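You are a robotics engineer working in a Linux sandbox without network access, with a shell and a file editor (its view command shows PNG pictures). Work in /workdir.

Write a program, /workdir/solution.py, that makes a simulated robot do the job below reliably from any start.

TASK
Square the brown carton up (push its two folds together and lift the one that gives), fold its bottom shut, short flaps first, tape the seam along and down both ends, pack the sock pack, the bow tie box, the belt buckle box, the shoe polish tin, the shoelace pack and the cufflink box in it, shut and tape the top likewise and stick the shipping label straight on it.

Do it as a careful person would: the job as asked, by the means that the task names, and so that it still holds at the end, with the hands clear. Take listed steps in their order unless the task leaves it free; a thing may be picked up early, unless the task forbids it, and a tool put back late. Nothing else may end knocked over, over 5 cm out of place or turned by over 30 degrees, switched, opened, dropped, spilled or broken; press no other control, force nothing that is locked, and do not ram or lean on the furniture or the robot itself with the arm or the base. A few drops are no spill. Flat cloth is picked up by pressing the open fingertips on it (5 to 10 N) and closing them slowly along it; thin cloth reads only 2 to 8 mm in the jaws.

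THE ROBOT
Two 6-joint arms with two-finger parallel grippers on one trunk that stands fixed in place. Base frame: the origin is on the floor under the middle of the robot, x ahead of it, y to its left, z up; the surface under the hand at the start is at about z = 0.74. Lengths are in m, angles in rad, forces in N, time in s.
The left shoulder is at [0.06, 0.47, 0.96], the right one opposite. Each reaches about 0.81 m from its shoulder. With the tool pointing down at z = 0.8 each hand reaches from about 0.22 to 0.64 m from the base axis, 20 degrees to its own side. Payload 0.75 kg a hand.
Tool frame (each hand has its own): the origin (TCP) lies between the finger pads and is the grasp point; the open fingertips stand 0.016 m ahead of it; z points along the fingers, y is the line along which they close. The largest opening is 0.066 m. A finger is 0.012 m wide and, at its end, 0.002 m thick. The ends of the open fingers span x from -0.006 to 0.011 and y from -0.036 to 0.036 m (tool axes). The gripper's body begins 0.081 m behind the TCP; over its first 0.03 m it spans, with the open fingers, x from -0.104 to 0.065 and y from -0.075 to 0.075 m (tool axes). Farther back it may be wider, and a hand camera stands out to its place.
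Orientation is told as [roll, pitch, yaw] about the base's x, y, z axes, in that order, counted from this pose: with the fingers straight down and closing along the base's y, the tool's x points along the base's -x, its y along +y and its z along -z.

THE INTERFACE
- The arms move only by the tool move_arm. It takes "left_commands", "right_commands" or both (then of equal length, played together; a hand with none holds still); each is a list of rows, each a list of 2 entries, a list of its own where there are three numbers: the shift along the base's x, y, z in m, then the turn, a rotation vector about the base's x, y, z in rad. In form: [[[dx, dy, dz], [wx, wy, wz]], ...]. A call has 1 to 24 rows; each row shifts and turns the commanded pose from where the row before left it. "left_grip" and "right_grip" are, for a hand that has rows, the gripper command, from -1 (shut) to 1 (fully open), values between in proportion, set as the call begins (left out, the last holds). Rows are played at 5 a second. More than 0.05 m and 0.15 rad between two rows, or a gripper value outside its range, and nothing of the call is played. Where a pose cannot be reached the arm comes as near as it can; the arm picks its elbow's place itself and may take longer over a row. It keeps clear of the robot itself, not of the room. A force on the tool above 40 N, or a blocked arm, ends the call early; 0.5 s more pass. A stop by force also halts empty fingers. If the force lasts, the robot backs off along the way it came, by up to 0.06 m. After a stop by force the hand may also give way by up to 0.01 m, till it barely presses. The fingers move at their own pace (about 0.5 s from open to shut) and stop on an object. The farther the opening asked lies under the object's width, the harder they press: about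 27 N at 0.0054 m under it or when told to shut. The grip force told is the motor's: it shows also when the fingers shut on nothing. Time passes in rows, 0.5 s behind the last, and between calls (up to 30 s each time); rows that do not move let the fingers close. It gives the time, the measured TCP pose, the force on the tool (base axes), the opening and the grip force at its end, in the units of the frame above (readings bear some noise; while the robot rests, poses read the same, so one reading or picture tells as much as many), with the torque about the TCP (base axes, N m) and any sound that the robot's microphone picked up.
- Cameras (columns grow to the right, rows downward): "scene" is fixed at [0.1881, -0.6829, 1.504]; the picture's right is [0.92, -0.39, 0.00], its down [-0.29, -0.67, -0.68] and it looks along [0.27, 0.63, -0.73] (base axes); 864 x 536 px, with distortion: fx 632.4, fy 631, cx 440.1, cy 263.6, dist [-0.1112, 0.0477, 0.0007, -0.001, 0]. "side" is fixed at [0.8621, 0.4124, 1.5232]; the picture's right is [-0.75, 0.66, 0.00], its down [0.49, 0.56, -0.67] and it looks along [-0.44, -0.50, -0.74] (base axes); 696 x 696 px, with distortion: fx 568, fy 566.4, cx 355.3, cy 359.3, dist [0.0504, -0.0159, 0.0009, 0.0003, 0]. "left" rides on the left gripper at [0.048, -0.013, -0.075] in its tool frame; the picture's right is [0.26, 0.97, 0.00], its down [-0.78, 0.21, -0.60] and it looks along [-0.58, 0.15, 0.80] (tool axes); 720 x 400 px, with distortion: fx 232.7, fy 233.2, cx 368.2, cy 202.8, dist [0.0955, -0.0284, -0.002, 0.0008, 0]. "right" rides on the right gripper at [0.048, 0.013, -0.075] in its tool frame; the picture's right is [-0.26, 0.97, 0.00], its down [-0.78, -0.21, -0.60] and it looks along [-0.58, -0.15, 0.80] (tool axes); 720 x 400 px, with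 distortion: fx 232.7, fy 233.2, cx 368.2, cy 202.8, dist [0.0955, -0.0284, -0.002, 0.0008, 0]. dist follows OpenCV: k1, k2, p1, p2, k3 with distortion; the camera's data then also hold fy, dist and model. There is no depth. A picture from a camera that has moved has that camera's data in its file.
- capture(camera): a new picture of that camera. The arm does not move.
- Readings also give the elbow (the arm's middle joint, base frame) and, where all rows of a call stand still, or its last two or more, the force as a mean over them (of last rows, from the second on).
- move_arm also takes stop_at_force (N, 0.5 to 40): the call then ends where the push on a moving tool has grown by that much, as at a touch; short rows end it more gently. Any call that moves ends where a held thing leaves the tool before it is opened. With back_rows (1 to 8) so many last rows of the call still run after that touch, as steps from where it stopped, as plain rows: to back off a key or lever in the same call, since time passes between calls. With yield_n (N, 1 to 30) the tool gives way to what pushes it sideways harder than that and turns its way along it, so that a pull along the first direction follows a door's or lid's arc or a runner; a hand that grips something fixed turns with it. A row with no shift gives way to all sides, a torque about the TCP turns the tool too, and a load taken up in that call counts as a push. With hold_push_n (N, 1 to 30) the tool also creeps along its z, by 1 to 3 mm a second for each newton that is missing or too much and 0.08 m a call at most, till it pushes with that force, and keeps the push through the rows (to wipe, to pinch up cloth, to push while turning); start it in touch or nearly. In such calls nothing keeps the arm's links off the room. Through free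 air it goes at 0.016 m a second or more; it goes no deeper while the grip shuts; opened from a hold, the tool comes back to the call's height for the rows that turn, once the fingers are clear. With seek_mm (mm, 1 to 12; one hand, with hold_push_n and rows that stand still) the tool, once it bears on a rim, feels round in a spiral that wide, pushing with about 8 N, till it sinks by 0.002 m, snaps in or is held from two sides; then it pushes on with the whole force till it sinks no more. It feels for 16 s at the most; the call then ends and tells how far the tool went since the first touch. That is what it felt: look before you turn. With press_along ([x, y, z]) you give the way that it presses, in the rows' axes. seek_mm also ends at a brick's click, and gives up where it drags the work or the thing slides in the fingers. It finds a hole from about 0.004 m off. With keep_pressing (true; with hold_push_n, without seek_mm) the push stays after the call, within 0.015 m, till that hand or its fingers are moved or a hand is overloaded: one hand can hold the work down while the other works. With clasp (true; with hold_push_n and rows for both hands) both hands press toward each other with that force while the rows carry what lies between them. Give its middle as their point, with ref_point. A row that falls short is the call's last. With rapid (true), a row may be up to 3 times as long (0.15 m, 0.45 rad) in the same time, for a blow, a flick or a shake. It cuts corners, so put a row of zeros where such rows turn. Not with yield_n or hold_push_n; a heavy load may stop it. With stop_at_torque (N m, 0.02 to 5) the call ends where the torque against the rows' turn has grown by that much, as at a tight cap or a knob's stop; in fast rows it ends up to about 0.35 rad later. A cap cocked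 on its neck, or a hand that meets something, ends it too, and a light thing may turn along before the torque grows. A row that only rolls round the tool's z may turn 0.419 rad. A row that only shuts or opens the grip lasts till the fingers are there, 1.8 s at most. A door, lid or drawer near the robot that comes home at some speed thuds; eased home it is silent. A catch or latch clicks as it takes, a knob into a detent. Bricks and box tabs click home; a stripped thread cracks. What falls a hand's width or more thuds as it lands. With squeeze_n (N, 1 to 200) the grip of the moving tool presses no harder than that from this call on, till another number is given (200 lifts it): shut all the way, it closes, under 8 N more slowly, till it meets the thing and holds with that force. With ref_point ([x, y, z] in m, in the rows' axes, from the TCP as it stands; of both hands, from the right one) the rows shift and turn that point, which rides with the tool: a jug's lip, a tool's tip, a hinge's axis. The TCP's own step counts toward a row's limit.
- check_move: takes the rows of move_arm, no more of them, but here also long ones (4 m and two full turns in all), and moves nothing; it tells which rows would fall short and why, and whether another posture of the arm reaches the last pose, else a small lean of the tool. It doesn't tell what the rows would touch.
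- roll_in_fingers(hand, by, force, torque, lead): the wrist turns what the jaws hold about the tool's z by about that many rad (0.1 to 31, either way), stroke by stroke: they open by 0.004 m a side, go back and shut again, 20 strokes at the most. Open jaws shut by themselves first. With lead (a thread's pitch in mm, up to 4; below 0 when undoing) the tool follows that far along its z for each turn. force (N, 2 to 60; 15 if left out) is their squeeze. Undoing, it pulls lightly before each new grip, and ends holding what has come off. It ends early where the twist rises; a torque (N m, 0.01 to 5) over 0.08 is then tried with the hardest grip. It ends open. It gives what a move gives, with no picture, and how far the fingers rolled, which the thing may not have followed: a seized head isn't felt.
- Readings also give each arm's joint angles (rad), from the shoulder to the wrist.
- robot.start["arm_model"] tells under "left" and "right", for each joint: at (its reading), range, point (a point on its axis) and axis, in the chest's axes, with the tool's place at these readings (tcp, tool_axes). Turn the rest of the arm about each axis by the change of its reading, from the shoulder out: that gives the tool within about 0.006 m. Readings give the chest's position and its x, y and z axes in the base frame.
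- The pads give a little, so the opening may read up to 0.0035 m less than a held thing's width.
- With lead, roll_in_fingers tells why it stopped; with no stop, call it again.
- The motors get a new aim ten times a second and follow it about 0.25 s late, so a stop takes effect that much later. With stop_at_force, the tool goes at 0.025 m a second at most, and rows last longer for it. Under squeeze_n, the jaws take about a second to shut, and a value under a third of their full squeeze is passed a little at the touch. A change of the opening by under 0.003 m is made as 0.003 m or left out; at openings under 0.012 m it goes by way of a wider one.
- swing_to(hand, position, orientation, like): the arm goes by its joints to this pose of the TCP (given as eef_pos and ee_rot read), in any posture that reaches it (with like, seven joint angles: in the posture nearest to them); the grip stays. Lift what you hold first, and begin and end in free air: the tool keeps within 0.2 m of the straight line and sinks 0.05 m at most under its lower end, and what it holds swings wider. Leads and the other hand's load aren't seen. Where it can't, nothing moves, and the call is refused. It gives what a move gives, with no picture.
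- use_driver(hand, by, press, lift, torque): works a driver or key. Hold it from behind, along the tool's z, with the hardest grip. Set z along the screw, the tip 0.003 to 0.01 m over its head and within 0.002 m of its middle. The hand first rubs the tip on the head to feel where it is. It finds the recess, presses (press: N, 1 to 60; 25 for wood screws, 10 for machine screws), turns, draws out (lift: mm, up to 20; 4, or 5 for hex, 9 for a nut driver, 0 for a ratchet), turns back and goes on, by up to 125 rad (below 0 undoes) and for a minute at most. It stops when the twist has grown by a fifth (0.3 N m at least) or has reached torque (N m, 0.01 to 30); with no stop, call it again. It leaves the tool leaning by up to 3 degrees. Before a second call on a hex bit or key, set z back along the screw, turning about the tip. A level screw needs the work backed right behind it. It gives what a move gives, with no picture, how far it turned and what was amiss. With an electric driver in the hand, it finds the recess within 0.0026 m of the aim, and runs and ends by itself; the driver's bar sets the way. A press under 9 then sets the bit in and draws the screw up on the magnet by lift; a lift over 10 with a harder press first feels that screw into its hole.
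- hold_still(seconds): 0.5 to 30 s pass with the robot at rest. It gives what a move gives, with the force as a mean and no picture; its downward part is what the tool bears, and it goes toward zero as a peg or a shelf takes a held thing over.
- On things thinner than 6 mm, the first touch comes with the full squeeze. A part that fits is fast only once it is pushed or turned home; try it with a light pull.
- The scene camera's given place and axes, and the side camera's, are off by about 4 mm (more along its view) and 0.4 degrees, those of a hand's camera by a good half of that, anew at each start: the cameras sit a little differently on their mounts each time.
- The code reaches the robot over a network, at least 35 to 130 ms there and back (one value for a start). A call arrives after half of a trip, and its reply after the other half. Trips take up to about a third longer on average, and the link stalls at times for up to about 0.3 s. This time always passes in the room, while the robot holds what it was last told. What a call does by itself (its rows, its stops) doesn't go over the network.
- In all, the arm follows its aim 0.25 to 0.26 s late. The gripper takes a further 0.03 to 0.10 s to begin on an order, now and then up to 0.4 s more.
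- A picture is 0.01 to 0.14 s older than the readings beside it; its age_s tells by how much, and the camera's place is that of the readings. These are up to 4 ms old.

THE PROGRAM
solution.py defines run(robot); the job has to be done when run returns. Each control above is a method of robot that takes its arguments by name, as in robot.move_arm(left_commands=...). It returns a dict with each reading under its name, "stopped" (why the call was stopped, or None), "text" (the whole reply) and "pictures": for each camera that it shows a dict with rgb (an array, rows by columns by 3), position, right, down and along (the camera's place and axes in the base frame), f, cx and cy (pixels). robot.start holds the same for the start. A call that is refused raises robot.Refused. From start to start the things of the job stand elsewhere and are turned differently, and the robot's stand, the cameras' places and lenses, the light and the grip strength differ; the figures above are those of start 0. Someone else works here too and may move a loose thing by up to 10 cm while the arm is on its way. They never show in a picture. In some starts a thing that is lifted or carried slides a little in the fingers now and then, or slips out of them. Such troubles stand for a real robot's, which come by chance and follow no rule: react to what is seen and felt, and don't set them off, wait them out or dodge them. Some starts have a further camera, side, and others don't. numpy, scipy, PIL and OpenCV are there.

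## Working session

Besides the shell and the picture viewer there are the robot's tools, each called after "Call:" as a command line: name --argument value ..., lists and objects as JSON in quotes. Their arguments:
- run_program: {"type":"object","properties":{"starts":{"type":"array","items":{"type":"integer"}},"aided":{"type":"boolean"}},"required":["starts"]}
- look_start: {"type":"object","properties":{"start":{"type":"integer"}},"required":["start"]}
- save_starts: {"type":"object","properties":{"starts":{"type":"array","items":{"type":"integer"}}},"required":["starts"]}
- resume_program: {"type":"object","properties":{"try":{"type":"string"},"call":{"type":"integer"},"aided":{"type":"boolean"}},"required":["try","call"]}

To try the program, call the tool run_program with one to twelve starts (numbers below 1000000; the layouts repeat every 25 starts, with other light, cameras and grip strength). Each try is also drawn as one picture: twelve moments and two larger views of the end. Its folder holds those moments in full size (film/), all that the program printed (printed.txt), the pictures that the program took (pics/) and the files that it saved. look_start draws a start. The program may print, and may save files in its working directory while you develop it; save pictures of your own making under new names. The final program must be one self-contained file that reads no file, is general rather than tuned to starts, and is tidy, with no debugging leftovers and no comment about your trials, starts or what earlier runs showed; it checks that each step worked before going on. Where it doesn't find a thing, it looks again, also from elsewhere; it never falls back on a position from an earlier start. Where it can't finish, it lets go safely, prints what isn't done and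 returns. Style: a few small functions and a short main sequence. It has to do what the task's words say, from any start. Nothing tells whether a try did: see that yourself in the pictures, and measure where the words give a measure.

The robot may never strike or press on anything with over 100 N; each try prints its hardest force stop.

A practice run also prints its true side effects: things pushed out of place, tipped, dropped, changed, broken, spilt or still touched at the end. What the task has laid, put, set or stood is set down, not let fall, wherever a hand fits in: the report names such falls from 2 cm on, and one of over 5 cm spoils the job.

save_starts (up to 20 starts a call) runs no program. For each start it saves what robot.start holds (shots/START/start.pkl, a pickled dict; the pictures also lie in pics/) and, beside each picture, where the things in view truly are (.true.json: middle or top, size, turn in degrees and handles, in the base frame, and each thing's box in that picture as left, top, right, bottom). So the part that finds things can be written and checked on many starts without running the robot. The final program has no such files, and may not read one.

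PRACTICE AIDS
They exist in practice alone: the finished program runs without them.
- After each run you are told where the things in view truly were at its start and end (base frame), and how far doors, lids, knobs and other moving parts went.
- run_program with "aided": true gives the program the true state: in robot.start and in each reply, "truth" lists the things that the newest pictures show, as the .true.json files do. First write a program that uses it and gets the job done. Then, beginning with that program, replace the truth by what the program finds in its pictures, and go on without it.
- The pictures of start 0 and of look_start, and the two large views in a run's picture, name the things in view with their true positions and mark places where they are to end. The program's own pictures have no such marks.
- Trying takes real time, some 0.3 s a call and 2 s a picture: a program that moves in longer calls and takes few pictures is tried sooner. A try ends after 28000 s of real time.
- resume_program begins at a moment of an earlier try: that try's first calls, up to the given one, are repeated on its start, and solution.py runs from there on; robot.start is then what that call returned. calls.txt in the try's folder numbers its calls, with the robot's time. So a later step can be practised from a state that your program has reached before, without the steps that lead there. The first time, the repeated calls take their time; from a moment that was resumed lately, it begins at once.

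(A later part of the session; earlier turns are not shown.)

View /workdir/v/m.png

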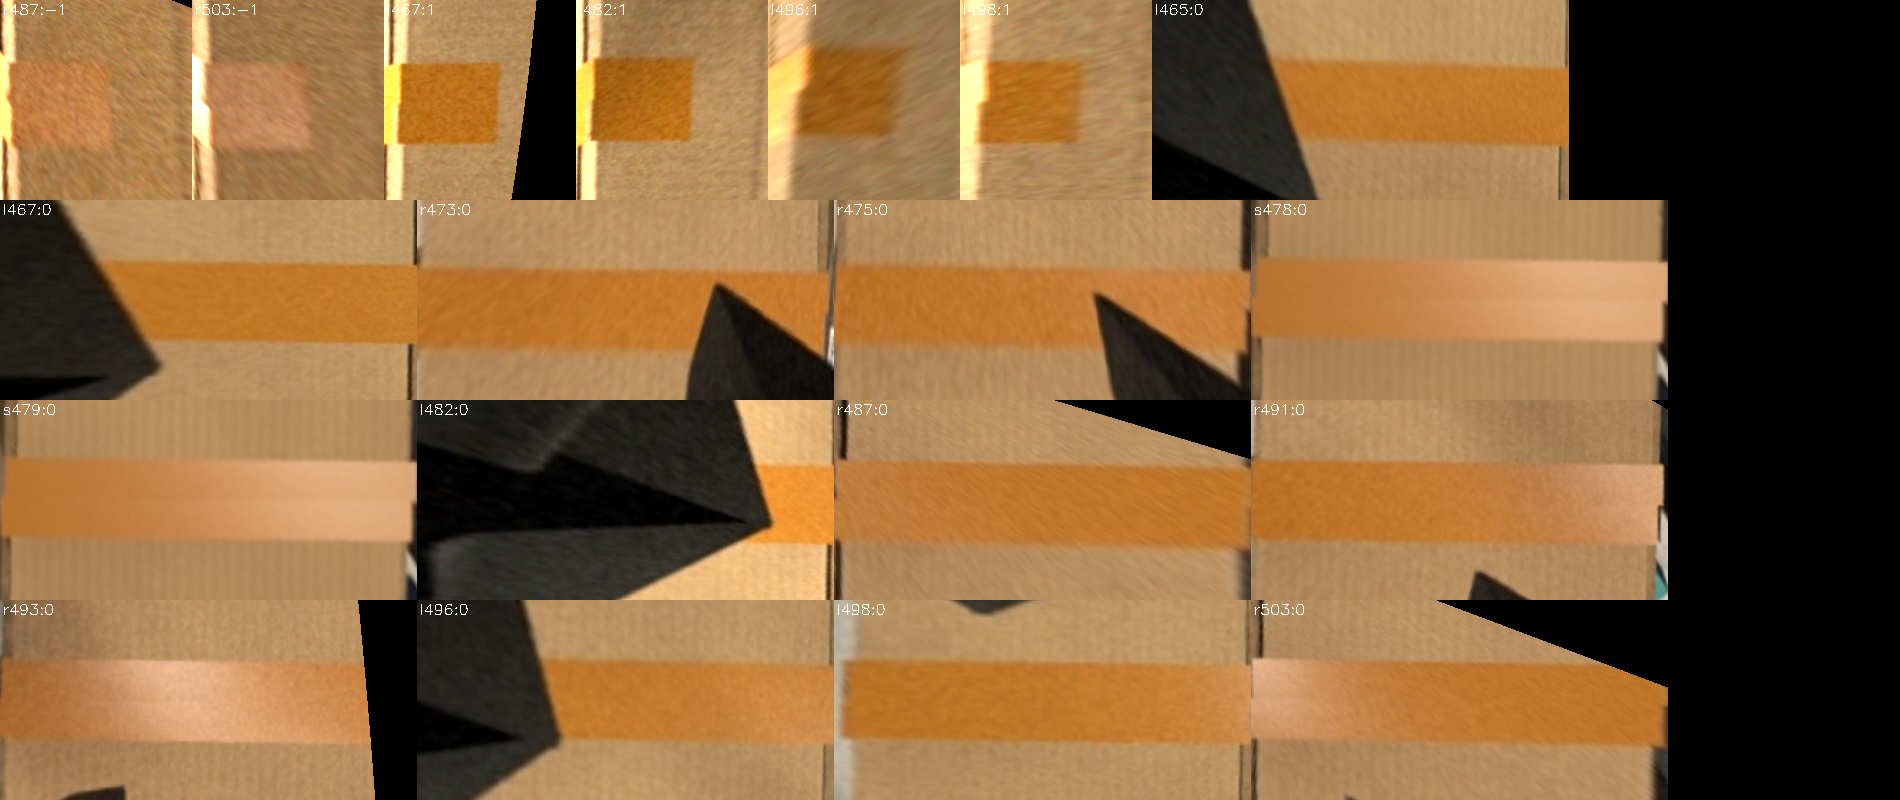

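```bash
cd /workdir && cat src/d_vision.py src/e_things.py
```

```text
SECTION='Seeing'
NOTE="Paints: hue and its spread (degrees), then the ranges of saturation and of brightness against the table's."
CARD=(32,10,0.2,1.1,0.12,9); BLUE=(212,8,0.3,1.1,0.12,9); ORANGE=(33,7,0.53,1.1,0.12,9); WHITE=(0,180,-1,0.14,1.03,9); DARK=(0,180,-1,1.1,-1,0.5)
LIGHT=(0,180,-1,0.2,0.7,9); PRINT='grey print on a light ground'
def balance(rgb):
    """A picture's colours against those of the grey table."""
    picture=cv2.GaussianBlur(rgb.astype(np.float32),(0,0),0.7)+2; some=picture[::4,::4].reshape(-1,3); red,green,blue=np.log(some).T
    grey=some[(np.abs(red-blue-0.08)<0.25)&(np.abs(red+blue-2*green)<0.16)&(some[:,1]>70)]
    return picture/(np.median(grey[grey[:,1]>=np.percentile(grey[:,1],60)],0) if len(grey)>100 else np.float32([150,146,137]))
class View:
    """A picture, and where its camera was once the errors of the arm and of the mount are allowed for."""
    def __init__(s,rig,name,picture):
        s.name=name; s.colour=balance(picture['rgb']); s.maps={}; s.size=np.array(s.colour.shape[1::-1])
        s.focus=np.array([picture['f'],picture.get('fy',picture['f'])]); s.centre=np.array([picture['cx'],picture['cy']]); s.dist=np.array(picture.get('dist',[0]*5),float)
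        s.mount=np.array(picture['position']),tool(picture['along'],np.array(picture['down'])); s.arm=rig.arms.get(name)
        if s.arm: p,M=told_pose(rig.reply,name); s.q=s.arm.read(rig.reply); s.mount=(s.mount[0]-p)@M,M.T@s.mount[1]
        s.correct(s.arm.errors if s.arm else rig.scene_errors); s.heed=np.ones(s.size[::-1],np.float32)
    def correct(s,errors):
        p,M=s.arm.pose(s.q,errors) if s.arm else (np.zeros(3),np.eye(3))
        s.position=p+M@(s.mount[0]+errors[-6:-3]); s.axes=M@rv(errors[-3:])@s.mount[1]; return s
    def project(s,points):
        local=(np.atleast_2d(points)-s.position)@s.axes; x,y=local[:,:2].T/local[:,2]; k1,k2,p1,p2,k3=s.dist; r=np.minimum(x*x+y*y,3); g=1+k1*r+k2*r*r+k3*r**3
        return np.column_stack([x*g+2*p1*x*y+p2*(r+2*x*x),y*g+p1*(r+2*y*y)+2*p2*x*y])*s.focus+s.centre
    def sees(s,points):
        ahead=(points-s.position)@s.axes[:,2]>0.02; return ahead&(np.abs(s.project(points)-s.size/2)<s.size/2-4).all(1)
    def rays(s,pixels):
        flat=((pixels-s.centre)/s.focus).reshape(-1,1,2); flat=cv2.undistortPointsIter(flat,np.eye(3),s.dist,None,None,(3,30,1e-8))[:,0]
        return np.column_stack([flat,np.ones(len(flat))])@s.axes.T
    def sample(s,picture,points): return ndimage.map_coordinates(picture,s.project(points).T[::-1],order=1)
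    def hsv(s):
        """Hue, saturation, and brightness against that of the table near by."""
        if 'hsv' not in s.maps:
            hue,saturation,value=cv2.split(cv2.cvtColor(s.colour,cv2.COLOR_RGB2HSV)); grey=(saturation<0.12)&(value>0.55); level=np.ones_like(value)
            for limit in (0.45,0.2,0.12,0.08):
                weight=(grey&(np.abs(value/level-1)<limit))[::4,::4].astype(np.float32); blur=[ndimage.gaussian_filter(part,14) for part in (weight*value[::4,::4],weight)]
                level=cv2.resize((blur[0]+0.01)/(blur[1]+0.01),value.shape[::-1])
            s.maps['hsv']=hue,saturation,value/level
        return s.maps['hsv']
    def likeness(s,paint):
        """How much each pixel speaks for (up to 1) or against (down to -1) a paint; the dark robot says nothing."""
        if paint not in s.maps:
            hue,saturation,value=s.hsv()
            def disc(size): return cv2.getStructuringElement(cv2.MORPH_ELLIPSE,[2*round(size*s.focus[0]/max(s.position[2]-TABLE,0.1)/2)+3]*2)
            def closed(picture,size): return cv2.morphologyEx(picture,cv2.MORPH_CLOSE,disc(size))
            if paint==PRINT:
                ground=closed(value,0.005); plain=cv2.erode(ramp(saturation,0.2,0.14)*ramp(value,0.25,0.35),np.ones((5,5)))
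                ink=(ground-value)*ramp(ground,0.8,0.9)*plain; like=closed(ramp(ink/np.maximum(cv2.dilate(ink,disc(0.03)),0.2),0.25,0.45),0.021)
            else:
                shade,spread,pale,deep,dim,bright=paint; like=ramp(np.abs(wrap(hue-shade,360)),spread+5,spread)*ramp(np.minimum(value-dim,bright-value),-0.03,0.03)
                like=closed(like*ramp(np.minimum(saturation-pale,deep-saturation),-0.05,0.05),0.003)
            s.maps[paint]=(like-(1-like)*(1-(value<0.42)*ramp(saturation,0.35,0.25))).astype(np.float32)
        return s.maps[paint]
    def card_edges(s):
        """A map whose steps are the carton's outline, and where the robot hides that outline."""
        if 'edges' not in s.maps:
            red,green,blue=cv2.split(np.log(s.colour)); value=s.colour.max(2)
            card=ramp(red-blue,0.1,0.4)*ramp(np.abs(green-0.6*red-0.4*blue),0.22,0.14); dark=((value<0.42)&(card<0.6))|(value<0.16)
            s.maps['edges']=np.maximum(card,ramp(value,0.55,0.25)),cv2.dilate(cv2.morphologyEx(dark.astype(np.uint8),cv2.MORPH_OPEN,np.ones((7,7))),np.ones((5,5)))
        return s.maps['edges']
    def mask(s,hulls):
        """The picture of some convex hulls, and the slices of the whole picture that it covers."""
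        shapes=[np.clip(s.project(points),-2000,2000) for points in hulls if ((points-s.position)@s.axes[:,2]).min()>0.01] or [np.full((3,2),-9.)]
        low=np.clip(np.vstack(shapes).min(0).astype(int)-1,0,s.size-1); high=np.clip(np.vstack(shapes).max(0).astype(int)+3,low+1,s.size); mask=np.zeros((high-low)[::-1],np.uint8)
        for shape in shapes: cv2.fillConvexPoly(mask,cv2.convexHull(((shape-low)*16).astype(np.int32)),255,cv2.LINE_AA,4)
        return mask/np.float32(255),np.s_[low[1]:high[1],low[0]:high[0]]
    def ignore(s,solids):
        """From now on, leave out the pixels in which these solids show."""
        mask,window=s.mask(map(corners,solids)); s.heed=np.ones(s.size[::-1],np.float32); s.heed[window]-=mask
    def blobs(s,paint,height,least,most):
        """Where the patches of a paint with an area between least and most lie, if they are that high above the table."""
        _,_,stats,middles=cv2.connectedComponentsWithStats((s.likeness(paint)*s.heed>0.2).astype(np.uint8))
        rays=s.rays(np.nan_to_num(middles)); depth=(TABLE+height-s.position[2])/rays[:,2]; points=s.position+rays*depth[:,None]; area=stats[:,4]*(depth/s.focus[0])**2
        return list(points[(depth>0)&(area>least)&(area<most)&(points[:,0]>0.2)&(points[:,0]<0.8)&(np.abs(points[:,1])<0.75),:2][:20])
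    def cover(s,paint,hulls):
        """Sum of a paint's likeness over the picture of some convex hulls, and the area of that picture."""
        mask,window=s.mask(hulls); like=s.likeness(paint)[window]*s.heed[window]*mask; return like.sum(),np.abs(like).sum()
def drum(middle,radius,half): return np.array([[radius*np.cos(a),radius*np.sin(a),z] for a in np.arange(24)*np.pi/12 for z in (-half,half)])+middle
def agreement(views,parts):
    """How many more pixels speak for the parts (paint, hulls) than against them, and that as a share."""
    score,area=np.sum([view.cover(*part) for view in views for part in parts],0); return score,score/max(area,100)
def match(views,model,guesses,steps,keep=2):
    """The parameters near the best guesses at which a model's parts fit the views best, and how well they fit the clearest views."""
    def cost(x): return -agreement(views,model(x))[0]
    found=[minimize(cost,x,method='Nelder-Mead',options=dict(initial_simplex=np.vstack([x,x+np.diag(steps)]),xatol=0.04*min(steps),fatol=5,maxfev=60*len(x))) for x in sorted(map(np.array,guesses),key=cost)[:keep]]
    if not found: return None,-1
    x=min(found,key=lambda result:result.fun).x; return x,agreement(sorted(views,key=lambda view:agreement([view],model(x)))[-4:],model(x))[1]
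def struck(view,pixels,solids):
    """Whether the rays through some pixels meet any of the solids."""
    rays=view.rays(pixels); hit=np.zeros(len(rays),bool)
    for middle,M,half in solids:
        way=rays@M+1e-12; start=(view.position-middle)@M; enter=((-np.sign(way)*half-start)/way).max(1)
        hit|=(enter>0)&(enter<((np.sign(way)*half-start)/way).min(1))
    return hit
def points_on(solids,which,local):
    middles,axes,_=stack(solids); return middles[which]+np.einsum('nij,nj->ni',axes[which],local)
def outline(view,solids):
    """Points on the outline of some boards: which board, where on it, the pixel, and the outward normal."""
    samples=[]
    for k,(_,_,half) in enumerate(solids):
        for axis in (0,1):
            shares=np.linspace(-1,1,int(half[axis]/0.004)+2)[1:-1]
            samples+=[[k,*half*np.insert([a,b],axis,share),axis] for a in (-1.,1.) for b in (-1,1) for share in shares]
    samples=np.array(samples); samples=samples[view.sees(points_on(solids,samples[:,0].astype(int),samples[:,1:4]))]; which,local=samples[:,0].astype(int),samples[:,1:4]
    if not len(which): return which,local,np.zeros((0,2)),np.zeros((0,2))
    pixels=view.project(points_on(solids,which,local)); along=view.project(points_on(solids,which,local+0.001*np.eye(3)[samples[:,4].astype(int)]))-pixels
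    normals=along[:,::-1]*[1,-1]/(norm(along)[:,None]+1e-9); ahead,behind=(struck(view,pixels+side*normals,solids) for side in (0.3,-0.3))
    normals[ahead]*=-1; keep=(ahead!=behind)&~struck(view,pixels+4*normals,solids)
    return which[keep],local[keep],pixels[keep],normals[keep]
def seek_edges(view,pixels,normals,reach):
    """For each pixel: whether it is in sight, whether the card ends within reach along its normal, and where."""
    steps=np.arange(-reach-4,reach+5); line=(pixels[:,None]+steps[None,:,None]*normals[:,None]).transpose(2,0,1)[::-1]; card,hidden=view.card_edges()
    card=ndimage.map_coordinates(card,line,order=1,mode='nearest'); hidden=ndimage.map_coordinates(hidden,line,order=0,cval=1)
    fall=ndimage.correlate1d(card,[.25]*4+[0]+[-.25]*4)[:,4:-4]*(1-ndimage.maximum_filter1d(hidden,9)[:,4:-4]); best=(fall-0.25*np.abs(steps[4:-4])/reach).argmax(1)
    weight=np.maximum(-np.diff(card),0)*(np.abs(steps[:-1]+0.5-steps[best+4,None])<2.6); offset=weight@(steps[:-1]+0.5)/(weight.sum(1)+1e-6)
    return hidden[:,reach+4]==0,(fall[np.arange(len(best)),best]>0.5)&(weight.sum(1)>0.3),pixels+offset[:,None]*normals
def fit_outline(guess,sigma,model,reaches):
    """Fit a model, which gives boards and views, to the card's outline; also tells the share of the outline that agrees."""
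    x=guess
    for reach in reaches:
        solids,views=model(x); found=[]; in_sight=0
        for view in views:
            which,local,pixels,normals=outline(view,solids); seen,there,edges=seek_edges(view,pixels,normals,reach)
            found.append((which[there],local[there],edges[there],normals[there])); in_sight+=seen.sum()
        def misses(x):
            solids,views=model(x)
            return np.concatenate([((view.project(points_on(solids,which,local))-edges)*normals).sum(1) for view,(which,local,edges,normals) in zip(views,found)])
        def cost(x):
            miss=misses(x)/max(reach/4,0.8); return np.r_[0.5*np.sign(miss)*np.sqrt(np.log1p(miss**2)),(x-guess)/sigma]
        x=least_squares(cost,x,x_scale=sigma,max_nfev=12).x
    return x,(np.abs(misses(x))<2).sum()/max(in_sight,50)
def view_pose(arm,target,eye,roll):
    """Tool pose whose camera, at the eye, has the target a little above the fingers."""
    M=tool(target-eye,np.cross(Z,target-shoulder(arm.name)))@rz(roll)@ry(0.3); return eye-M@[0.048,0.013*SIDE[arm.name],-0.075],M
def look(rig,arm,target,stands,solids):
    """Views of a target from some stands (back, aside, above, roll), moved along the line of sight where need be."""
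    ahead=unit((target-shoulder(arm.name))*[1,1,0]); views=[]
    for back,aside,above,roll in stands:
        for more in (0,0.04,-0.04,0.08,-0.08,0.12,-0.12,0.16,0.2,0.25,0.3,0.35):
            eye=np.minimum(target-ahead*(back+more)+np.cross(Z,ahead)*aside+Z*above,[0.54,1,2])
            try:
                q=arm.solve(view_pose(arm,target,eye,roll),WRISTS[0])
                if q[2]>0.8 and gaps(body(arm,q),stack(ROOM+solids)).min()>0.02: travel(rig,arm,q,solids); views.append(rig.shoot(arm.name)); break
            except Unreachable: continue
    return views
SECTION='The things of the job'
LONG=0.24; SHORT=0.17; TALL=0.106; FLAP=0.085; BOARD=0.0035; FLAT=rad(2.2)
class Carton:
    """The carton, lying on a long wall or upright. Its place is that of the middle of its walls; its flaps are those at the
    end to be worked on, in degrees inward, and at the other end they stand straight until that end is sealed."""
    def __init__(s,place,upright=False,sealed=False,corner=np.pi/2):
        s.place=np.array(place,float); s.upright=upright; s.sealed=sealed; s.corner=corner; s.flaps=np.zeros(4)
    def rim(s): return TALL+(BOARD if s.sealed else FLAP+0.001)
    def at(s,point,M=np.eye(3)):
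        """A pose given from the middle of the upper rim, with x across the seam and y along it."""
        K=rz(s.place[2]); return spot(s.place,s.rim())+K@point,K@M
    def state(s): return np.r_[s.place,s.corner,rad(s.flaps)]
    def boards(s,state=None):
        """The four walls and the eight flaps as solids."""
        state=s.state() if state is None else state; K=rz(state[2])@ry(s.upright*np.pi/2); across=np.array([0,-np.cos(state[3]),np.sin(state[3])])*SHORT/2
        middle=spot(state,s.rim()-TALL/2 if s.upright else BOARD+across[2]); folds=[-across-Y*LONG/2,-across+Y*LONG/2,across+Y*LONG/2,across-Y*LONG/2]; boards=[]
        for k in range(4):
            a,b=folds[k],folds[(k+1)%4]; along=unit(b-a); inward=np.cross(X,along); wall=(a+b-inward*BOARD)/2; half=TALL/2-k%2*0.004
            boards.append((wall,X,along,[half,norm(b-a)/2,BOARD/2]))
            for end,angle in ((-1,state[4+k]),(1,s.sealed*np.pi/2)):
                out=end*X*np.cos(angle)+inward*np.sin(angle); boards.append((wall+end*half*X+out*FLAP/2,out,along,[FLAP/2,norm(b-a)/2-0.002-k%2*0.001,BOARD/2]))
        return [(middle+K@centre,K@np.column_stack([x,y,np.cross(x,y)]),np.array(half)) for centre,x,y,half in boards]
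    def find(s,views,corner_range,flap_range):
        """Take the carton's state from the views and tell how much card that explains, or 0 if its outline does not fit.
        The ranges tell by how many degrees its folds may have changed."""
        def parts(x): return [(CARD,list(map(corners,s.boards(np.r_[x,s.state()[len(x):]]))))]
        n=4 if corner_range>10 else 3
        guesses=[s.state()[:n]]+[np.r_[*s.place[:2],heading,s.corner][:n] for heading in s.place[2]+rad([-40,-20,20,40])]
        guesses+=[np.r_[xy,guess[2:]] for guess in guesses for view in views for xy in view.blobs(CARD,s.boards()[3][0][2]-TABLE,0.012,0.3)]
        for view in views: view.ignore([])
        state=np.r_[match(views,parts,guesses,[0.015,0.015,0.1,0.2][:n],1)[0],s.state()[n:]]
        for k in range(4,8):
            changes=np.arange(-1,1.1,0.25)*rad(flap_range); scores=[agreement(views,parts(state+np.eye(8)[k]*change))[0]-300*abs(change) for change in changes]
            state[k]+=changes[np.argmax(scores)]
        sigma=np.r_[0.02,0.02,0.1,rad([min(corner_range,8)]+[min(flap_range,8)]*4)]; state,share=fit_outline(state,sigma,lambda x:(s.boards(x),views),(20,12,7,4,3))
        if share<0.5: return 0
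        s.place,s.corner,s.flaps=state[:3],state[3],np.degrees(state[4:]); return max(agreement(views,parts(state))[0],1)
class Thing:
    """Something that lies on the table and is known by the paints of its parts."""
    place=None
    def frame(s,place=None):
        place=s.place if place is None else place; return spot(place),rz(place[2])
    def solids(s,place=None):
        p,K=s.frame(place); return [(p+K@middle,K,half) for middle,_,half in s.blocks]
    def painted(s,place):
        p,K=s.frame(place); return [(paint,[p+points@K.T for points in hulls]) for paint,hulls in s.parts]
    def fit(s,views,allowed):
        """The place that fits the views best, among the allowed ones, and how well."""
        spots={tuple((xy/0.02).round()):xy for view in views for xy in view.blobs(*s.patch) if allowed(xy)}; spots=sorted(spots.values(),key=lambda xy:-s.patch_score(views,xy))[:4]
        guesses=[(*xy,heading) for xy in spots for heading in s.headings]+([] if s.place is None else [s.place])
        if not guesses: return None,0
        place,_=match(views,s.painted,guesses,[0.005,0.005,0.1]); return match(views,s.painted,[place]+[(*place[:2],heading) for heading in s.headings],[0.003,0.003,0.1])
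    def patch_score(s,views,xy): return agreement(views,[(s.patch[0],[drum(spot(xy,s.patch[1]),0.016,0)])])[0]
    def find(s,views,others,edge,reach=np.inf):
        """Take the thing's place from the views, if they show it beyond the table's edge and within reach of where it was."""
        def allowed(xy): return edge+0.005<xy[0]<0.72 and (s.place is None or norm(xy-s.place[:2])<reach)
        for view in views: view.ignore(others)
        place,share=s.fit(views,allowed); found=share>0.3 and allowed(place[:2])
        if found: s.place=place
        return found
class Gun(Thing):
    """The tape gun. Its place is that of its roll, with x along the handle to the front; `roller` is from there."""
    name='tape gun'; home=None; patch=BLUE,0.053,0.001,0.008; headings=np.arange(0,6.2,0.26); roller=np.array([0.103,-0.059,0.029])
    parts=[(BLUE,[corners(block([-0.192,-0.036,0.013],[-0.062,-0.014,0.045]))]),(ORANGE,[drum(Z*0.029,0.0535,0.024)])]+[(BLUE,[drum(Z*0.053,0.037,0.001)])]*2
    blocks=[block([-x,-y,0],[x,y,0.056]) for x,y in ((0.054,0.022),(0.04,0.04),(0.022,0.054))]+[block([-0.195,-0.04,0],[-0.04,-0.01,0.047]),block([0.03,-0.072,0],[0.115,-0.03,0.058])]
class Label(Thing):
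    """The label on its feeder. Its place is that of its middle, with x pointing away from its free end."""
    name='label'; skew=None; size=np.array([0.114,0.076]); height=0.075; patch=WHITE,height,0.002,0.012; headings=np.arange(0,6.2,0.35)
    blocks=[block([-0.034,-0.059,0],[0.086,0.059,height]),block([*-size/2,height-0.001],[*size/2,height+0.001])]
    parts=[(DARK,[corners(blocks[0])])]+[(LIGHT,[corners(blocks[1])])]*2
class Good(Thing):
    """One of the things to pack, with the stack (row) that it goes on and how far the hand tilts to get it there."""
    def __init__(s,name,paint,size,row,tilt):
        s.name=name; s.paint=paint; s.row=row; s.tilt=rad(tilt); s.round='tin' in name; s.lay(size)
    def lay(s,size):
        """Take the thing to lie with this length, width and height."""
        s.size=np.array(size); s.blocks=[(Z*size[2]/2,np.eye(3),s.size/2)]; s.patch=s.paint,size[2],size[0]*size[1]/8,0.012
        hull=drum(Z*size[2]/2,size[0]/2,size[2]/2) if s.round else corners(s.blocks[0])
        s.parts=[(s.paint,[hull[1::2]*[0.75,0.52,1] if s.paint==PRINT else hull])]
        s.headings=[0] if s.round else np.arange(0,3.1,0.26)
    def fit(s,views,allowed):
        place,share=super().fit(views,allowed); return s.by_outline(views,place) if s.paint==PRINT and share>0.2 else place,share
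    def by_outline(s,views,place):
        """The place close by at which the top is brighter than what shows beside it, along most of its outline."""
        rim=np.array([np.roll([side,along],axis) for axis in (0,1) for side in (-1,1) for along in np.linspace(-0.85,0.85,8)])
        places=place+np.mgrid[-0.012:0.013:0.002,-0.012:0.013:0.002,0:3.14:0.06].reshape(3,-1).T; turned=np.exp(1j*places[:,2:]); score=0
        def ring(out):
            xy=places[:,:2]@[[1],[1j]]+turned*((rim*s.size[:2]/2+out*np.trunc(rim))@[1,1j]); return np.column_stack([xy.real.ravel(),xy.imag.ravel(),np.full(xy.size,TABLE+s.size[2])])
        rings=ring(-0.0015),ring(0.0015)
        for view in sorted(views,key=lambda view:agreement([view],s.painted(place)))[-4:]:
            inside,outside=(view.sample(np.log(view.colour[:,:,1]),points) for points in rings); score+=ramp(inside-outside,0,0.06).reshape(len(places),-1).sum(1)
        return places[np.argmax(score)]
    def take_width(s,width):
        """If the jaws have found it as wide as it should be high, it has tipped on to its side."""
        if abs(width-s.size[2])<0.004 and not s.round: s.lay(s.size[[0,2,1]])
def shopping_list():
    """The goods in the order in which they build two low stacks."""
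    return [Good('bow tie box',(0,10,0.3,0.9,0.15,9),[0.085,0.048,0.026],-1,15),Good('sock pack',(186,12,0.22,0.9,0.15,9),[0.085,0.05,0.038],1,14),
            Good('shoelace pack',(47,6,0.42,1.1,0.3,9),[0.075,0.034,0.02],-1,11),Good('belt buckle box',PRINT,[0.056,0.05,0.024],1,8),
            Good('cufflink box',(225,8,0.28,0.9,0.15,9),[0.05,0.044,0.03],-1,6),Good('shoe polish tin',(135,22,0.18,0.9,0.1,9),[0.053,0.053,0.022],1,5)]
```

```bash
cd /workdir && cat src/f_survey.py src/g_goods.py
```

```text
SECTION='Finding one\'s bearings'
ARM_SIGMA=np.array([.015,.015,.015,.05,.05,.04]+[.008]*6+[.002]*3+[.004]*3); SCENE_SIGMA=np.array([.005]*3+[.006]*3)
ALL_ROUND=[(0.10,0,0.33,0),(0.12,0.1,0.28,1.3),(0.22,0.12,0.24,0.3),(0.26,0,0.22,0),(0.22,-0.12,0.24,-0.3),(0.12,-0.1,0.28,-1.3),(0,0,0.27,-2.2)]
SPYING=[(0.04,0.06,0.32,0),(0.06,-0.06,0.32,1.2)]
GRID=np.moveaxis(np.mgrid[0.2:0.699:0.005,-0.7:0.699:0.005,TABLE+0.002:TABLE+0.1:0.02],0,-1)
class Job:
    """The robot and what it knows about the table."""
    def __init__(s,robot):
        s.rig=Rig(robot); s.box=None; s.gun=None; s.label=None; s.goods=[]; s.packed=[]; s.carried=None; s.clutter=[]
    def around(s,*but):
        """Everything on the table as solids, but for some things."""
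        things=[thing for thing in (s.gun,s.label,*s.goods) if thing and thing.place is not None and thing not in but]
        return s.clutter+[solid for thing in things for solid in thing.solids()]+(s.box.boards() if s.box and s.box not in but else [])
    def large(s,but):
        """The solids that may hide a thing or be taken for it."""
        return s.box.boards()+[solid for thing in (s.gun,s.label) if thing.place is not None and thing is not but for solid in thing.solids()]
    def look_at_box(s,corner_range=4,flap_range=10,hands=SIDE,or_else=()):
        """Find the carton again, if need be from more sides, as it is thought to be or else in one of some other states."""
        target=spot(s.box.place,s.box.rim()*0.7 if s.box.upright else 0.08*np.sin(s.box.corner)); views=[]; boxes=[s.box,*or_else]
        for stands in ([(0.27,0.12,0.25,0),(0.27,-0.12,0.25,0)],[(0.18,0,0.33,0),(0.35,0,0.2,0)]):
            for hand in hands: views+=look(s.rig,s.rig.arms[hand],target,stands,s.around()); s.park(s.rig.arms[hand])
            views.append(s.rig.shoot('scene')); scores=[box.find(views,corner_range,flap_range) for box in boxes]
            if any(scores): s.box=boxes[np.argmax(scores)]; return
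            corner_range*=3; flap_range*=2
        raise Trouble('the carton does not look as it should')
    def box_moved(s):
        """Whether the carton, seen from where the hands are, has been moved since it was last looked at."""
        box=copy.deepcopy(s.box); found=box.find([s.rig.shoot(name) for name in ('scene',*SIDE)],0.1,0.1)
        return found and norm((box.place-s.box.place)*[1,1,0.15])>0.012
    def look_for(s,thing,arm,from_above=False):
        """Find a thing again from where the hand is, and failing that from further places; tells how far it has moved."""
        before=thing.place; views=look(s.rig,arm,spot(before,thing.patch[1]),SPYING,s.around()) if from_above else [s.rig.shoot(arm.name)]; views.append(s.rig.shoot('scene'))
        for k,shift in enumerate(((0,0),(0,0.15),(0,-0.15),(-0.1,0),(0.1,0),(0,0.3),(0,-0.3),(0,0))):
            if thing.find(views,s.large(thing),s.edge,0.14 if k<2 else 1): return norm(thing.place[:2]-before[:2])+(k>0)
            views+=look(s.rig,arm,spot(before[:2]+shift),SPYING,s.around())
        raise Trouble(f'the {thing.name} is lost')
    def park(s,*arms):
        for arm in arms or s.rig.arms.values(): travel(s.rig,arm,PARK,s.around())
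def find_flat(views):
    """The flat carton's rough place."""
    def parts(x): return [(CARD,[corners((spot(x,0.005),rz(x[2]),[TALL/2+FLAP,(LONG+SHORT)/2,0.001]))])]
    guesses=[(*xy,heading) for view in views for xy in view.blobs(CARD,0,0.02,0.2) for heading in rad([-60,-30,0,30,60,90])]
    place,share=match(views,parts,guesses,[0.02,0.02,0.1])
    if share<0.5: return None
    return Carton([*place[:2],wrap(place[2],np.pi)],corner=FLAT)
def calibrate(rig,box,views):
    """Find the errors of both arms and of the cameras, and the flat carton's place, from its outline in all the views."""
    share_of={'left':slice(3,21),'right':slice(21,39),'scene':slice(39,45)}
    def model(x): return box.boards(np.r_[x[:3],FLAT,np.zeros(4)]),[view.correct(x[share_of[view.name]]) for view in views]
    x,share=fit_outline(np.r_[box.place,np.zeros(42)],np.r_[0.02,0.02,0.05,ARM_SIGMA,ARM_SIGMA,SCENE_SIGMA],model,(35,20,8,4,3))
    if share>0.6: box.place=x[:3]; rig.left.errors,rig.right.errors,rig.scene_errors=(x[part] for part in share_of.values())
    return share>0.6
def get_bearings(job):
    rig=job.rig; views=[View(rig,name,rig.reply['pictures'][name]) for name in ('scene',*SIDE)]; job.park()
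    for attempt in range(3):
        views+=[rig.shoot('scene')]; box=find_flat(views); middle=spot(box.place if box else (0.45,0.15-0.3*attempt)); views=[]
        for arm in (rig.right,rig.left): views+=look(rig,arm,middle,ALL_ROUND,[]); job.park(arm)
        views+=[rig.shoot('scene')]
        if box and calibrate(rig,box,views): job.box=box; return views
    raise Trouble('the flat carton was not found')
def look_over(job):
    rig=job.rig; views=[]
    for arm,targets in ((rig.right,[(0.5,-0.55)]),(rig.left,[(0.38,0),(0.58,0.05),(0.58,0.25),(0.38,0.2),(0.38,0.4),(0.58,0.45)])):
        for target in targets: views+=look(rig,arm,spot(target),SPYING,job.around())
        job.park(arm)
    return views
def survey(job):
    views=get_bearings(job); views+=look_over(job); take_stock(job,views)
def take_stock(job,views):
    heights=carve(views); job.edge=GRID[np.argmax((heights[:,40:-40]==0).mean(1)>0.3),0,0,0]; job.gun,job.label,job.goods=Gun(),Label(),shopping_list()
    for thing in (job.gun,job.label,*job.goods):
        if not thing.find(views,job.large(thing),job.edge): raise Trouble(f'the {thing.name} was not found')
    map_clutter(job,heights)
def carve(views):
    """For each spot of the grid, the height up to which no two views show the bare table through it."""
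    points=GRID.reshape(-1,3); votes=0
    for view in views:
        _,saturation,value=view.hsv(); votes+=view.sees(points)&(view.sample(((saturation<0.13)&(value>0.6)).astype(np.float32),points)>0.9)
    return 0.02*np.cumprod(votes.reshape(GRID.shape[:3])<2,axis=2).sum(2)
def map_clutter(job,heights):
    """Whatever else stands on the table, as blocks."""
    floor=GRID[:,:,0].reshape(-1,3); job.clutter=[]; known=stack([(spot(middle),M,half) for middle,M,half in job.around()])
    heights[(gaps(np.column_stack([floor,np.full(len(floor),0.014)]),known).min(1).reshape(heights.shape)<0)|(GRID[:,:,0,0]<job.edge+0.01)]=0
    tiles=(heights*ndimage.binary_opening(heights>0,np.ones((2,2)))).reshape(50,2,140,2).max((1,3))
    while tiles.any():
        i,j=np.argwhere(tiles)[0]; height=tiles[i,j]; wide=np.argmin(np.append(tiles[i,j:]==height,False)); deep=np.argmin(np.append((tiles[i:,j:j+wide]==height).all(1),False))
        low=np.array([0.1975+0.01*i,-0.7025+0.01*j,TABLE]); job.clutter.append(block(low,low+[0.01*deep,0.01*wide,height])); tiles[i:i+deep,j:j+wide]=0
SECTION='Handling the goods'
LEAN=rad(24)
def opening(width): return float(min(1,2*width/0.066-1))
def back_off(pose,far): return pose[0]-pose[1][:,2]*far,pose[1]
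def grasp(good,foot,K,lean):
    """Hand pose that holds a good by its upper half; foot is the middle of its underside, K its axes."""
    M=K@ry(-lean)@DOWN; return foot+K@Z*(good.size[2]-0.007)-M@[0.001,0,0.009],M
def gape(good,spin):
    """The gripper command that clears a good; one that is grasped askew turns as the fingers close."""
    skew=0 if good.round else abs(wrap(spin,np.pi/2)); return opening(good.size[1]/np.cos(skew)+0.022*np.tan(skew)+0.016)
def grasp_room(arm,good,place,spin,lean,stacked): return room_for(arm,grasp(good,spot(place),rz(place[2]+spin),lean),stacked,gape(good,spin))
def grasps(arm,good,place,leans,stacked):
    """Room, spin and lean of the grasps of a good at that place, the roomiest first."""
    spins=np.arange(0,6.28,np.pi/6 if good.round else np.pi/2 if good.size[0]<0.055 else np.pi); most=(0.06-good.size[1])*20
    return sorted([(grasp_room(arm,good,place,spin+skew,lean,stacked)-0.005*abs(lean-LEAN)-0.006*abs(skew),spin+skew,lean)
                   for lean in leans for spin in spins for skew in np.array([0,-0.5,0.5,-1,1])*most],reverse=True)
def slide(rig,arm,start,goal,solids):
    """Press the shut fingertips on the top of something and draw it along; tells whether the arm could do that."""
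    stacked=stack(solids); choices=[]
    for lean,roll in rad([(10,80),(20,80),(30,80),(38,80),(30,45),(40,45)]):
        for M in [rz(heading)@ry(-lean)@DOWN@rz(side*roll) for heading in np.arange(0,6.28,np.pi/8) for side in (1,-1)]:
            ends=[poke(point,Z,M) for point in (start,goal)]; choices.append((min(room_for(arm,pose,stacked,-1) for pose in ends)-0.012*abs(lean-0.45),ends))
    for room,(first,last) in sorted(choices,key=lambda choice:-choice[0]):
        if room<-0.006: break
        try: q=posture(arm,[raised(arm,first,0.05),first,last,raised(arm,last,0.05)])
        except Unreachable: continue
        travel(rig,arm,q,solids,-1); rig.steer(**{arm.name:[up(first,0.02),up(first,0.006)]}); points=np.linspace(first[0],last[0],2+int(norm(goal-start)/0.025))
        rig.servo(**{arm.name:[((point,first[1]),2*(k>1)*unit(goal-start)-5*Z,Z) for k,point in enumerate([points[0],*points,points[-1]])]})
        arm.relax(); rig.go(**{arm.name:[up(last,0.01),raised(arm,last,0.05)]})
        return True
    return False
def free_up(job,arm,good,leans):
    """Slide a good the shortest free way to where it can be grasped; tells whether there is one."""
    solids=job.around(good); stacked=stack(solids); top=spot(good.place,good.size[2]); ways=[rz(heading)@X for heading in np.arange(0,6.28,np.pi/8)]
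    for far in np.arange(0.015,0.25,0.015):
        ways=[way for way in ways if 0.04<(top+way*far)[0]-job.edge<0.4 and footing(good.solids(good.place+way*far)[0],solids)>0.004]
        for room,*way in sorted([(grasps(arm,good,good.place+way*far,leans,stacked)[0][0],*way) for way in ways],reverse=True):
            if room<0.004: break
            for hand in job.rig.arms.values():
                if slide(job.rig,hand,top,top+np.array(way)*far,solids): good.place=good.place+np.array(way)*far; job.park(job.rig.right); return True
    return False
def grasp_way(arm,good,spin,lean):
    """From where the hand's camera sees a good, down on to it, and up with it."""
    pose=grasp(good,spot(good.place),rz(good.place[2]+spin),lean); return [back_off(pose,0.09),raised(arm,pose,0.03),pose,raised(arm,pose,0.07)]
def plan_grasp(job,arm,good,leans):
    for room,spin,lean in grasps(arm,good,good.place,leans,stack(job.around(good))):
        if room<-0.003: break
        try: return posture(arm,grasp_way(arm,good,spin,lean),lambda path:np.abs(path[:,[3,5]]).max()<2.85),spin,lean
        except Unreachable: continue
def holding(rig,arm,good): return abs(rig.width(arm)+0.002-good.size[1])<0.009
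def take(job,arm,good,leans):
    """Pick a good up from the table; returns the lean of the grasp, or None if other things leave no room for it."""
    rig=job.rig
    for _ in range(8):
        plan=plan_grasp(job,arm,good,leans)
        if not plan:
            if not free_up(job,arm,good,leans): return None
            job.look_for(good,arm); continue
        q,spin,lean=plan; heading=good.place[2]; wide=gape(good,spin); travel(rig,arm,q,job.around(),wide); moved=job.look_for(good,arm)
        turned=0 if good.round else wrap(good.place[2]-heading,np.pi/2 if good.size[0]<0.055 else np.pi); spin+=heading+turned-good.place[2]
        way=grasp_way(arm,good,spin,lean)
        if moved>0.012 or abs(turned)>0.2 or not arm.can_track(way[1:]): continue
        rig.steer(**{arm.name:way[1:3]}); rig.settle(arm); rig.grip(arm,opening(good.size[1]+0.004)); rig.grip(arm,-1); arm.relax()
        if holding(rig,arm,good) and rig.go(**{arm.name:way[3]}) and holding(rig,arm,good):
            arm.held=np.array([[*ry(lean)@[x*(good.size[0]/2-0.015),0,good.size[2]/2-0.007]+Z*0.009,0.026] for x in (-1,0,1)]); job.carried=good,way; return lean
        good.take_width(rig.width(arm)+0.002); rig.grip(arm,wide); rig.go(**{arm.name:way[0]}); job.look_for(good,arm)
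    raise Trouble(f'the {good.name} could not be picked up')
def set_down(job,arm,good,way):
    """Bring the held good down a way, let it go and come back; tells whether it was held to the end."""
    rig=job.rig; travel(rig,arm,way,job.around(good))
    held=holding(rig,arm,good); arm.let_go(); job.carried=None
    if held:
        rig.steer(**{arm.name:way[1:]}); held=holding(rig,arm,good); rig.grip(arm,opening(good.size[1]+0.014)); arm.relax(); rig.go(0.02,**{arm.name:way[-2::-1]})
    return held
def put_back(job):
    """Set the carried good down where it was taken from."""
    good,way=job.carried; set_down(job,job.rig.left,good,way[:3])
def area(place,low,high): middle,_,half=block([*low,0],[*high,0.1]); return spot(place)+rz(place[2])@middle,rz(place[2]),half
def free_place(job,arm,good,zone,lean):
    """A place outside the zone at which a good has room, can be grasped again, and leaves room for the fingers at the others."""
    fingers=[area(other.place,[-0.015,-other.size[1]/2-0.012],[0.015,other.size[1]/2+0.012]) for other in job.goods if other is not good and not other.round]
    solids=job.around(good,job.box)+zone+fingers; stacked=stack(job.around(good,job.box)+Carton(BENCH,True,True).boards()); places=[]
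    grid=np.mgrid[job.edge+0.035:job.edge+0.4:0.012,-0.1:0.5:0.012].reshape(2,-1).T
    for xy in grid[gaps(np.array([[*spot(xy,0.003),good.size[1]/2+0.006] for xy in grid]),stack(solids)).min(1)>0]:
        away=np.arctan2(*(xy-shoulder(arm.name)[:2])[::-1])
        for place in [np.r_[xy,away+turn] for turn in rad([0,-25,25,-50,50,-80,80])]:
            room=min(footing(good.solids(place)[0],solids),0.012)
            if room>0.004: places.append((min(room,*[grasp_room(arm,good,place,0,each,stacked) for each in {lean,LEAN}])-0.02*norm(xy-good.place[:2])-0.002*abs(place[2]-away),place))
    if not places or max(room for room,_ in places)<-0.008: raise Trouble(f'there is no room to put the {good.name} aside')
    return max(places,key=lambda entry:entry[0])[1]
def put_aside(job,good,zone):
    """Move a good out of a zone; tells whether there was room to pick it up."""
    arm=job.rig.left; lean=take(job,arm,good,rad([24,12,36,48]))
    if lean is None: return False
    place=free_place(job,arm,good,zone,lean); pose=grasp(good,spot(place),rz(place[2]),lean)
    if set_down(job,arm,good,[back_off(pose,0.09),raised(arm,pose,0.03),up(pose,0.001)]): good.place=place
    job.look_for(good,arm); job.park(arm); return True
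def make_way(job,good,zone):
    """Put a neighbour of a hemmed-in good further off."""
    away=np.arctan2(*(good.place[:2]-shoulder('left')[:2])[::-1]); zone=zone+[area([*good.place[:2],away],[-0.16,-0.08],[0.07,0.08])]
    near=sorted([other for other in job.goods if other is not good and footing(other.solids()[0],zone[-1:])<0],key=lambda other:norm(other.place[:2]-good.place[:2]))
    if not any(put_aside(job,other,zone) for other in near): raise Trouble(f'there is no room to grasp the {good.name}')
def clear(job,zone):
    """Put aside the goods that lie in a zone or where the carton is worked on, and if possible those that it would hide."""
    left=job.rig.left; zone=zone+[area(BENCH,[-0.11,-0.145],[0.11,0.145]),area(LYING,[-0.155,-0.14],[0.075,0.14])]
    later=stack(job.around(job.box,*job.goods)+Carton(BENCH,True,True).boards())
    for _ in range(16):
        inside=[good for good in job.goods if footing(good.solids()[0],zone)<0]
        hidden=[good for good in job.goods if good not in inside and good.place[1]<0.12 and grasps(left,good,good.place,[LEAN],later)[0][0]<-0.002]
        inside.sort(key=lambda good:-min(grasps(left,good,good.place,[LEAN],stack(job.around(good)))[0][0],0.003)-0.001*good.size[0])
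        if any(put_aside(job,good,zone) for good in inside+hidden): continue
        if not inside: return
        make_way(job,inside[0],zone)
    raise Trouble('the goods could not be put out of the way')
def stow_way(arm,box,good,level):
    """The way down on to a good's stack in the middle of the carton, where the short flaps do not sweep."""
    K=rz(box.place[2]); tilted=K@ry(-good.row*good.tilt)@rz(-np.pi/2); edge=spot(box.place,level)+K@X*good.row*(0.036-good.size[1]/2)
    pose=grasp(good,edge+tilted@Y*good.row*good.size[1]/2,tilted,LEAN); top=box.rim()+FLAP+0.02-level
    return [raised(arm,pose,top),raised(arm,pose,top/2),up(pose,0.025),up(pose,0.002)]
def is_packed(job,good):
    """Whether the left hand's camera, looking down into the carton, finds the good's paint there."""
    rig=job.rig; box=job.box; inside=stack([area(box.place,[-SHORT/2,-LONG/2],[SHORT/2,LONG/2])]); level=stack_level(job,good)+good.size[2]
    for view in look(rig,rig.left,spot(box.place,level),[(0.05,0,0.25,0)],job.around()):
        if any(gaps(np.array([[*spot(xy,0.01),0]]),inside)[0,0]<0 for xy in view.blobs(good.paint,level,good.patch[2],0.012)): return True
    return False
def stack_level(job,good): return 0.009+sum(other.size[2] for other in job.packed if other.row==good.row)
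def stow(job,good):
    arm=job.rig.left
    for _ in range(7):
        if take(job,arm,good,[LEAN]) is None:
            zone=[area(job.box.place,[-0.11,-0.145],[0.11,0.145])]
            if not put_aside(job,good,zone): make_way(job,good,zone)
            continue
        held=set_down(job,arm,good,stow_way(arm,job.box,good,stack_level(job,good)))
        if held or is_packed(job,good): return
        job.look_for(good,arm)
    raise Trouble(f'the {good.name} could not be packed')
def pack(job):
    while job.goods: stow(job,job.goods[0]); job.packed.append(job.goods.pop(0))
    job.look_at_box()
```

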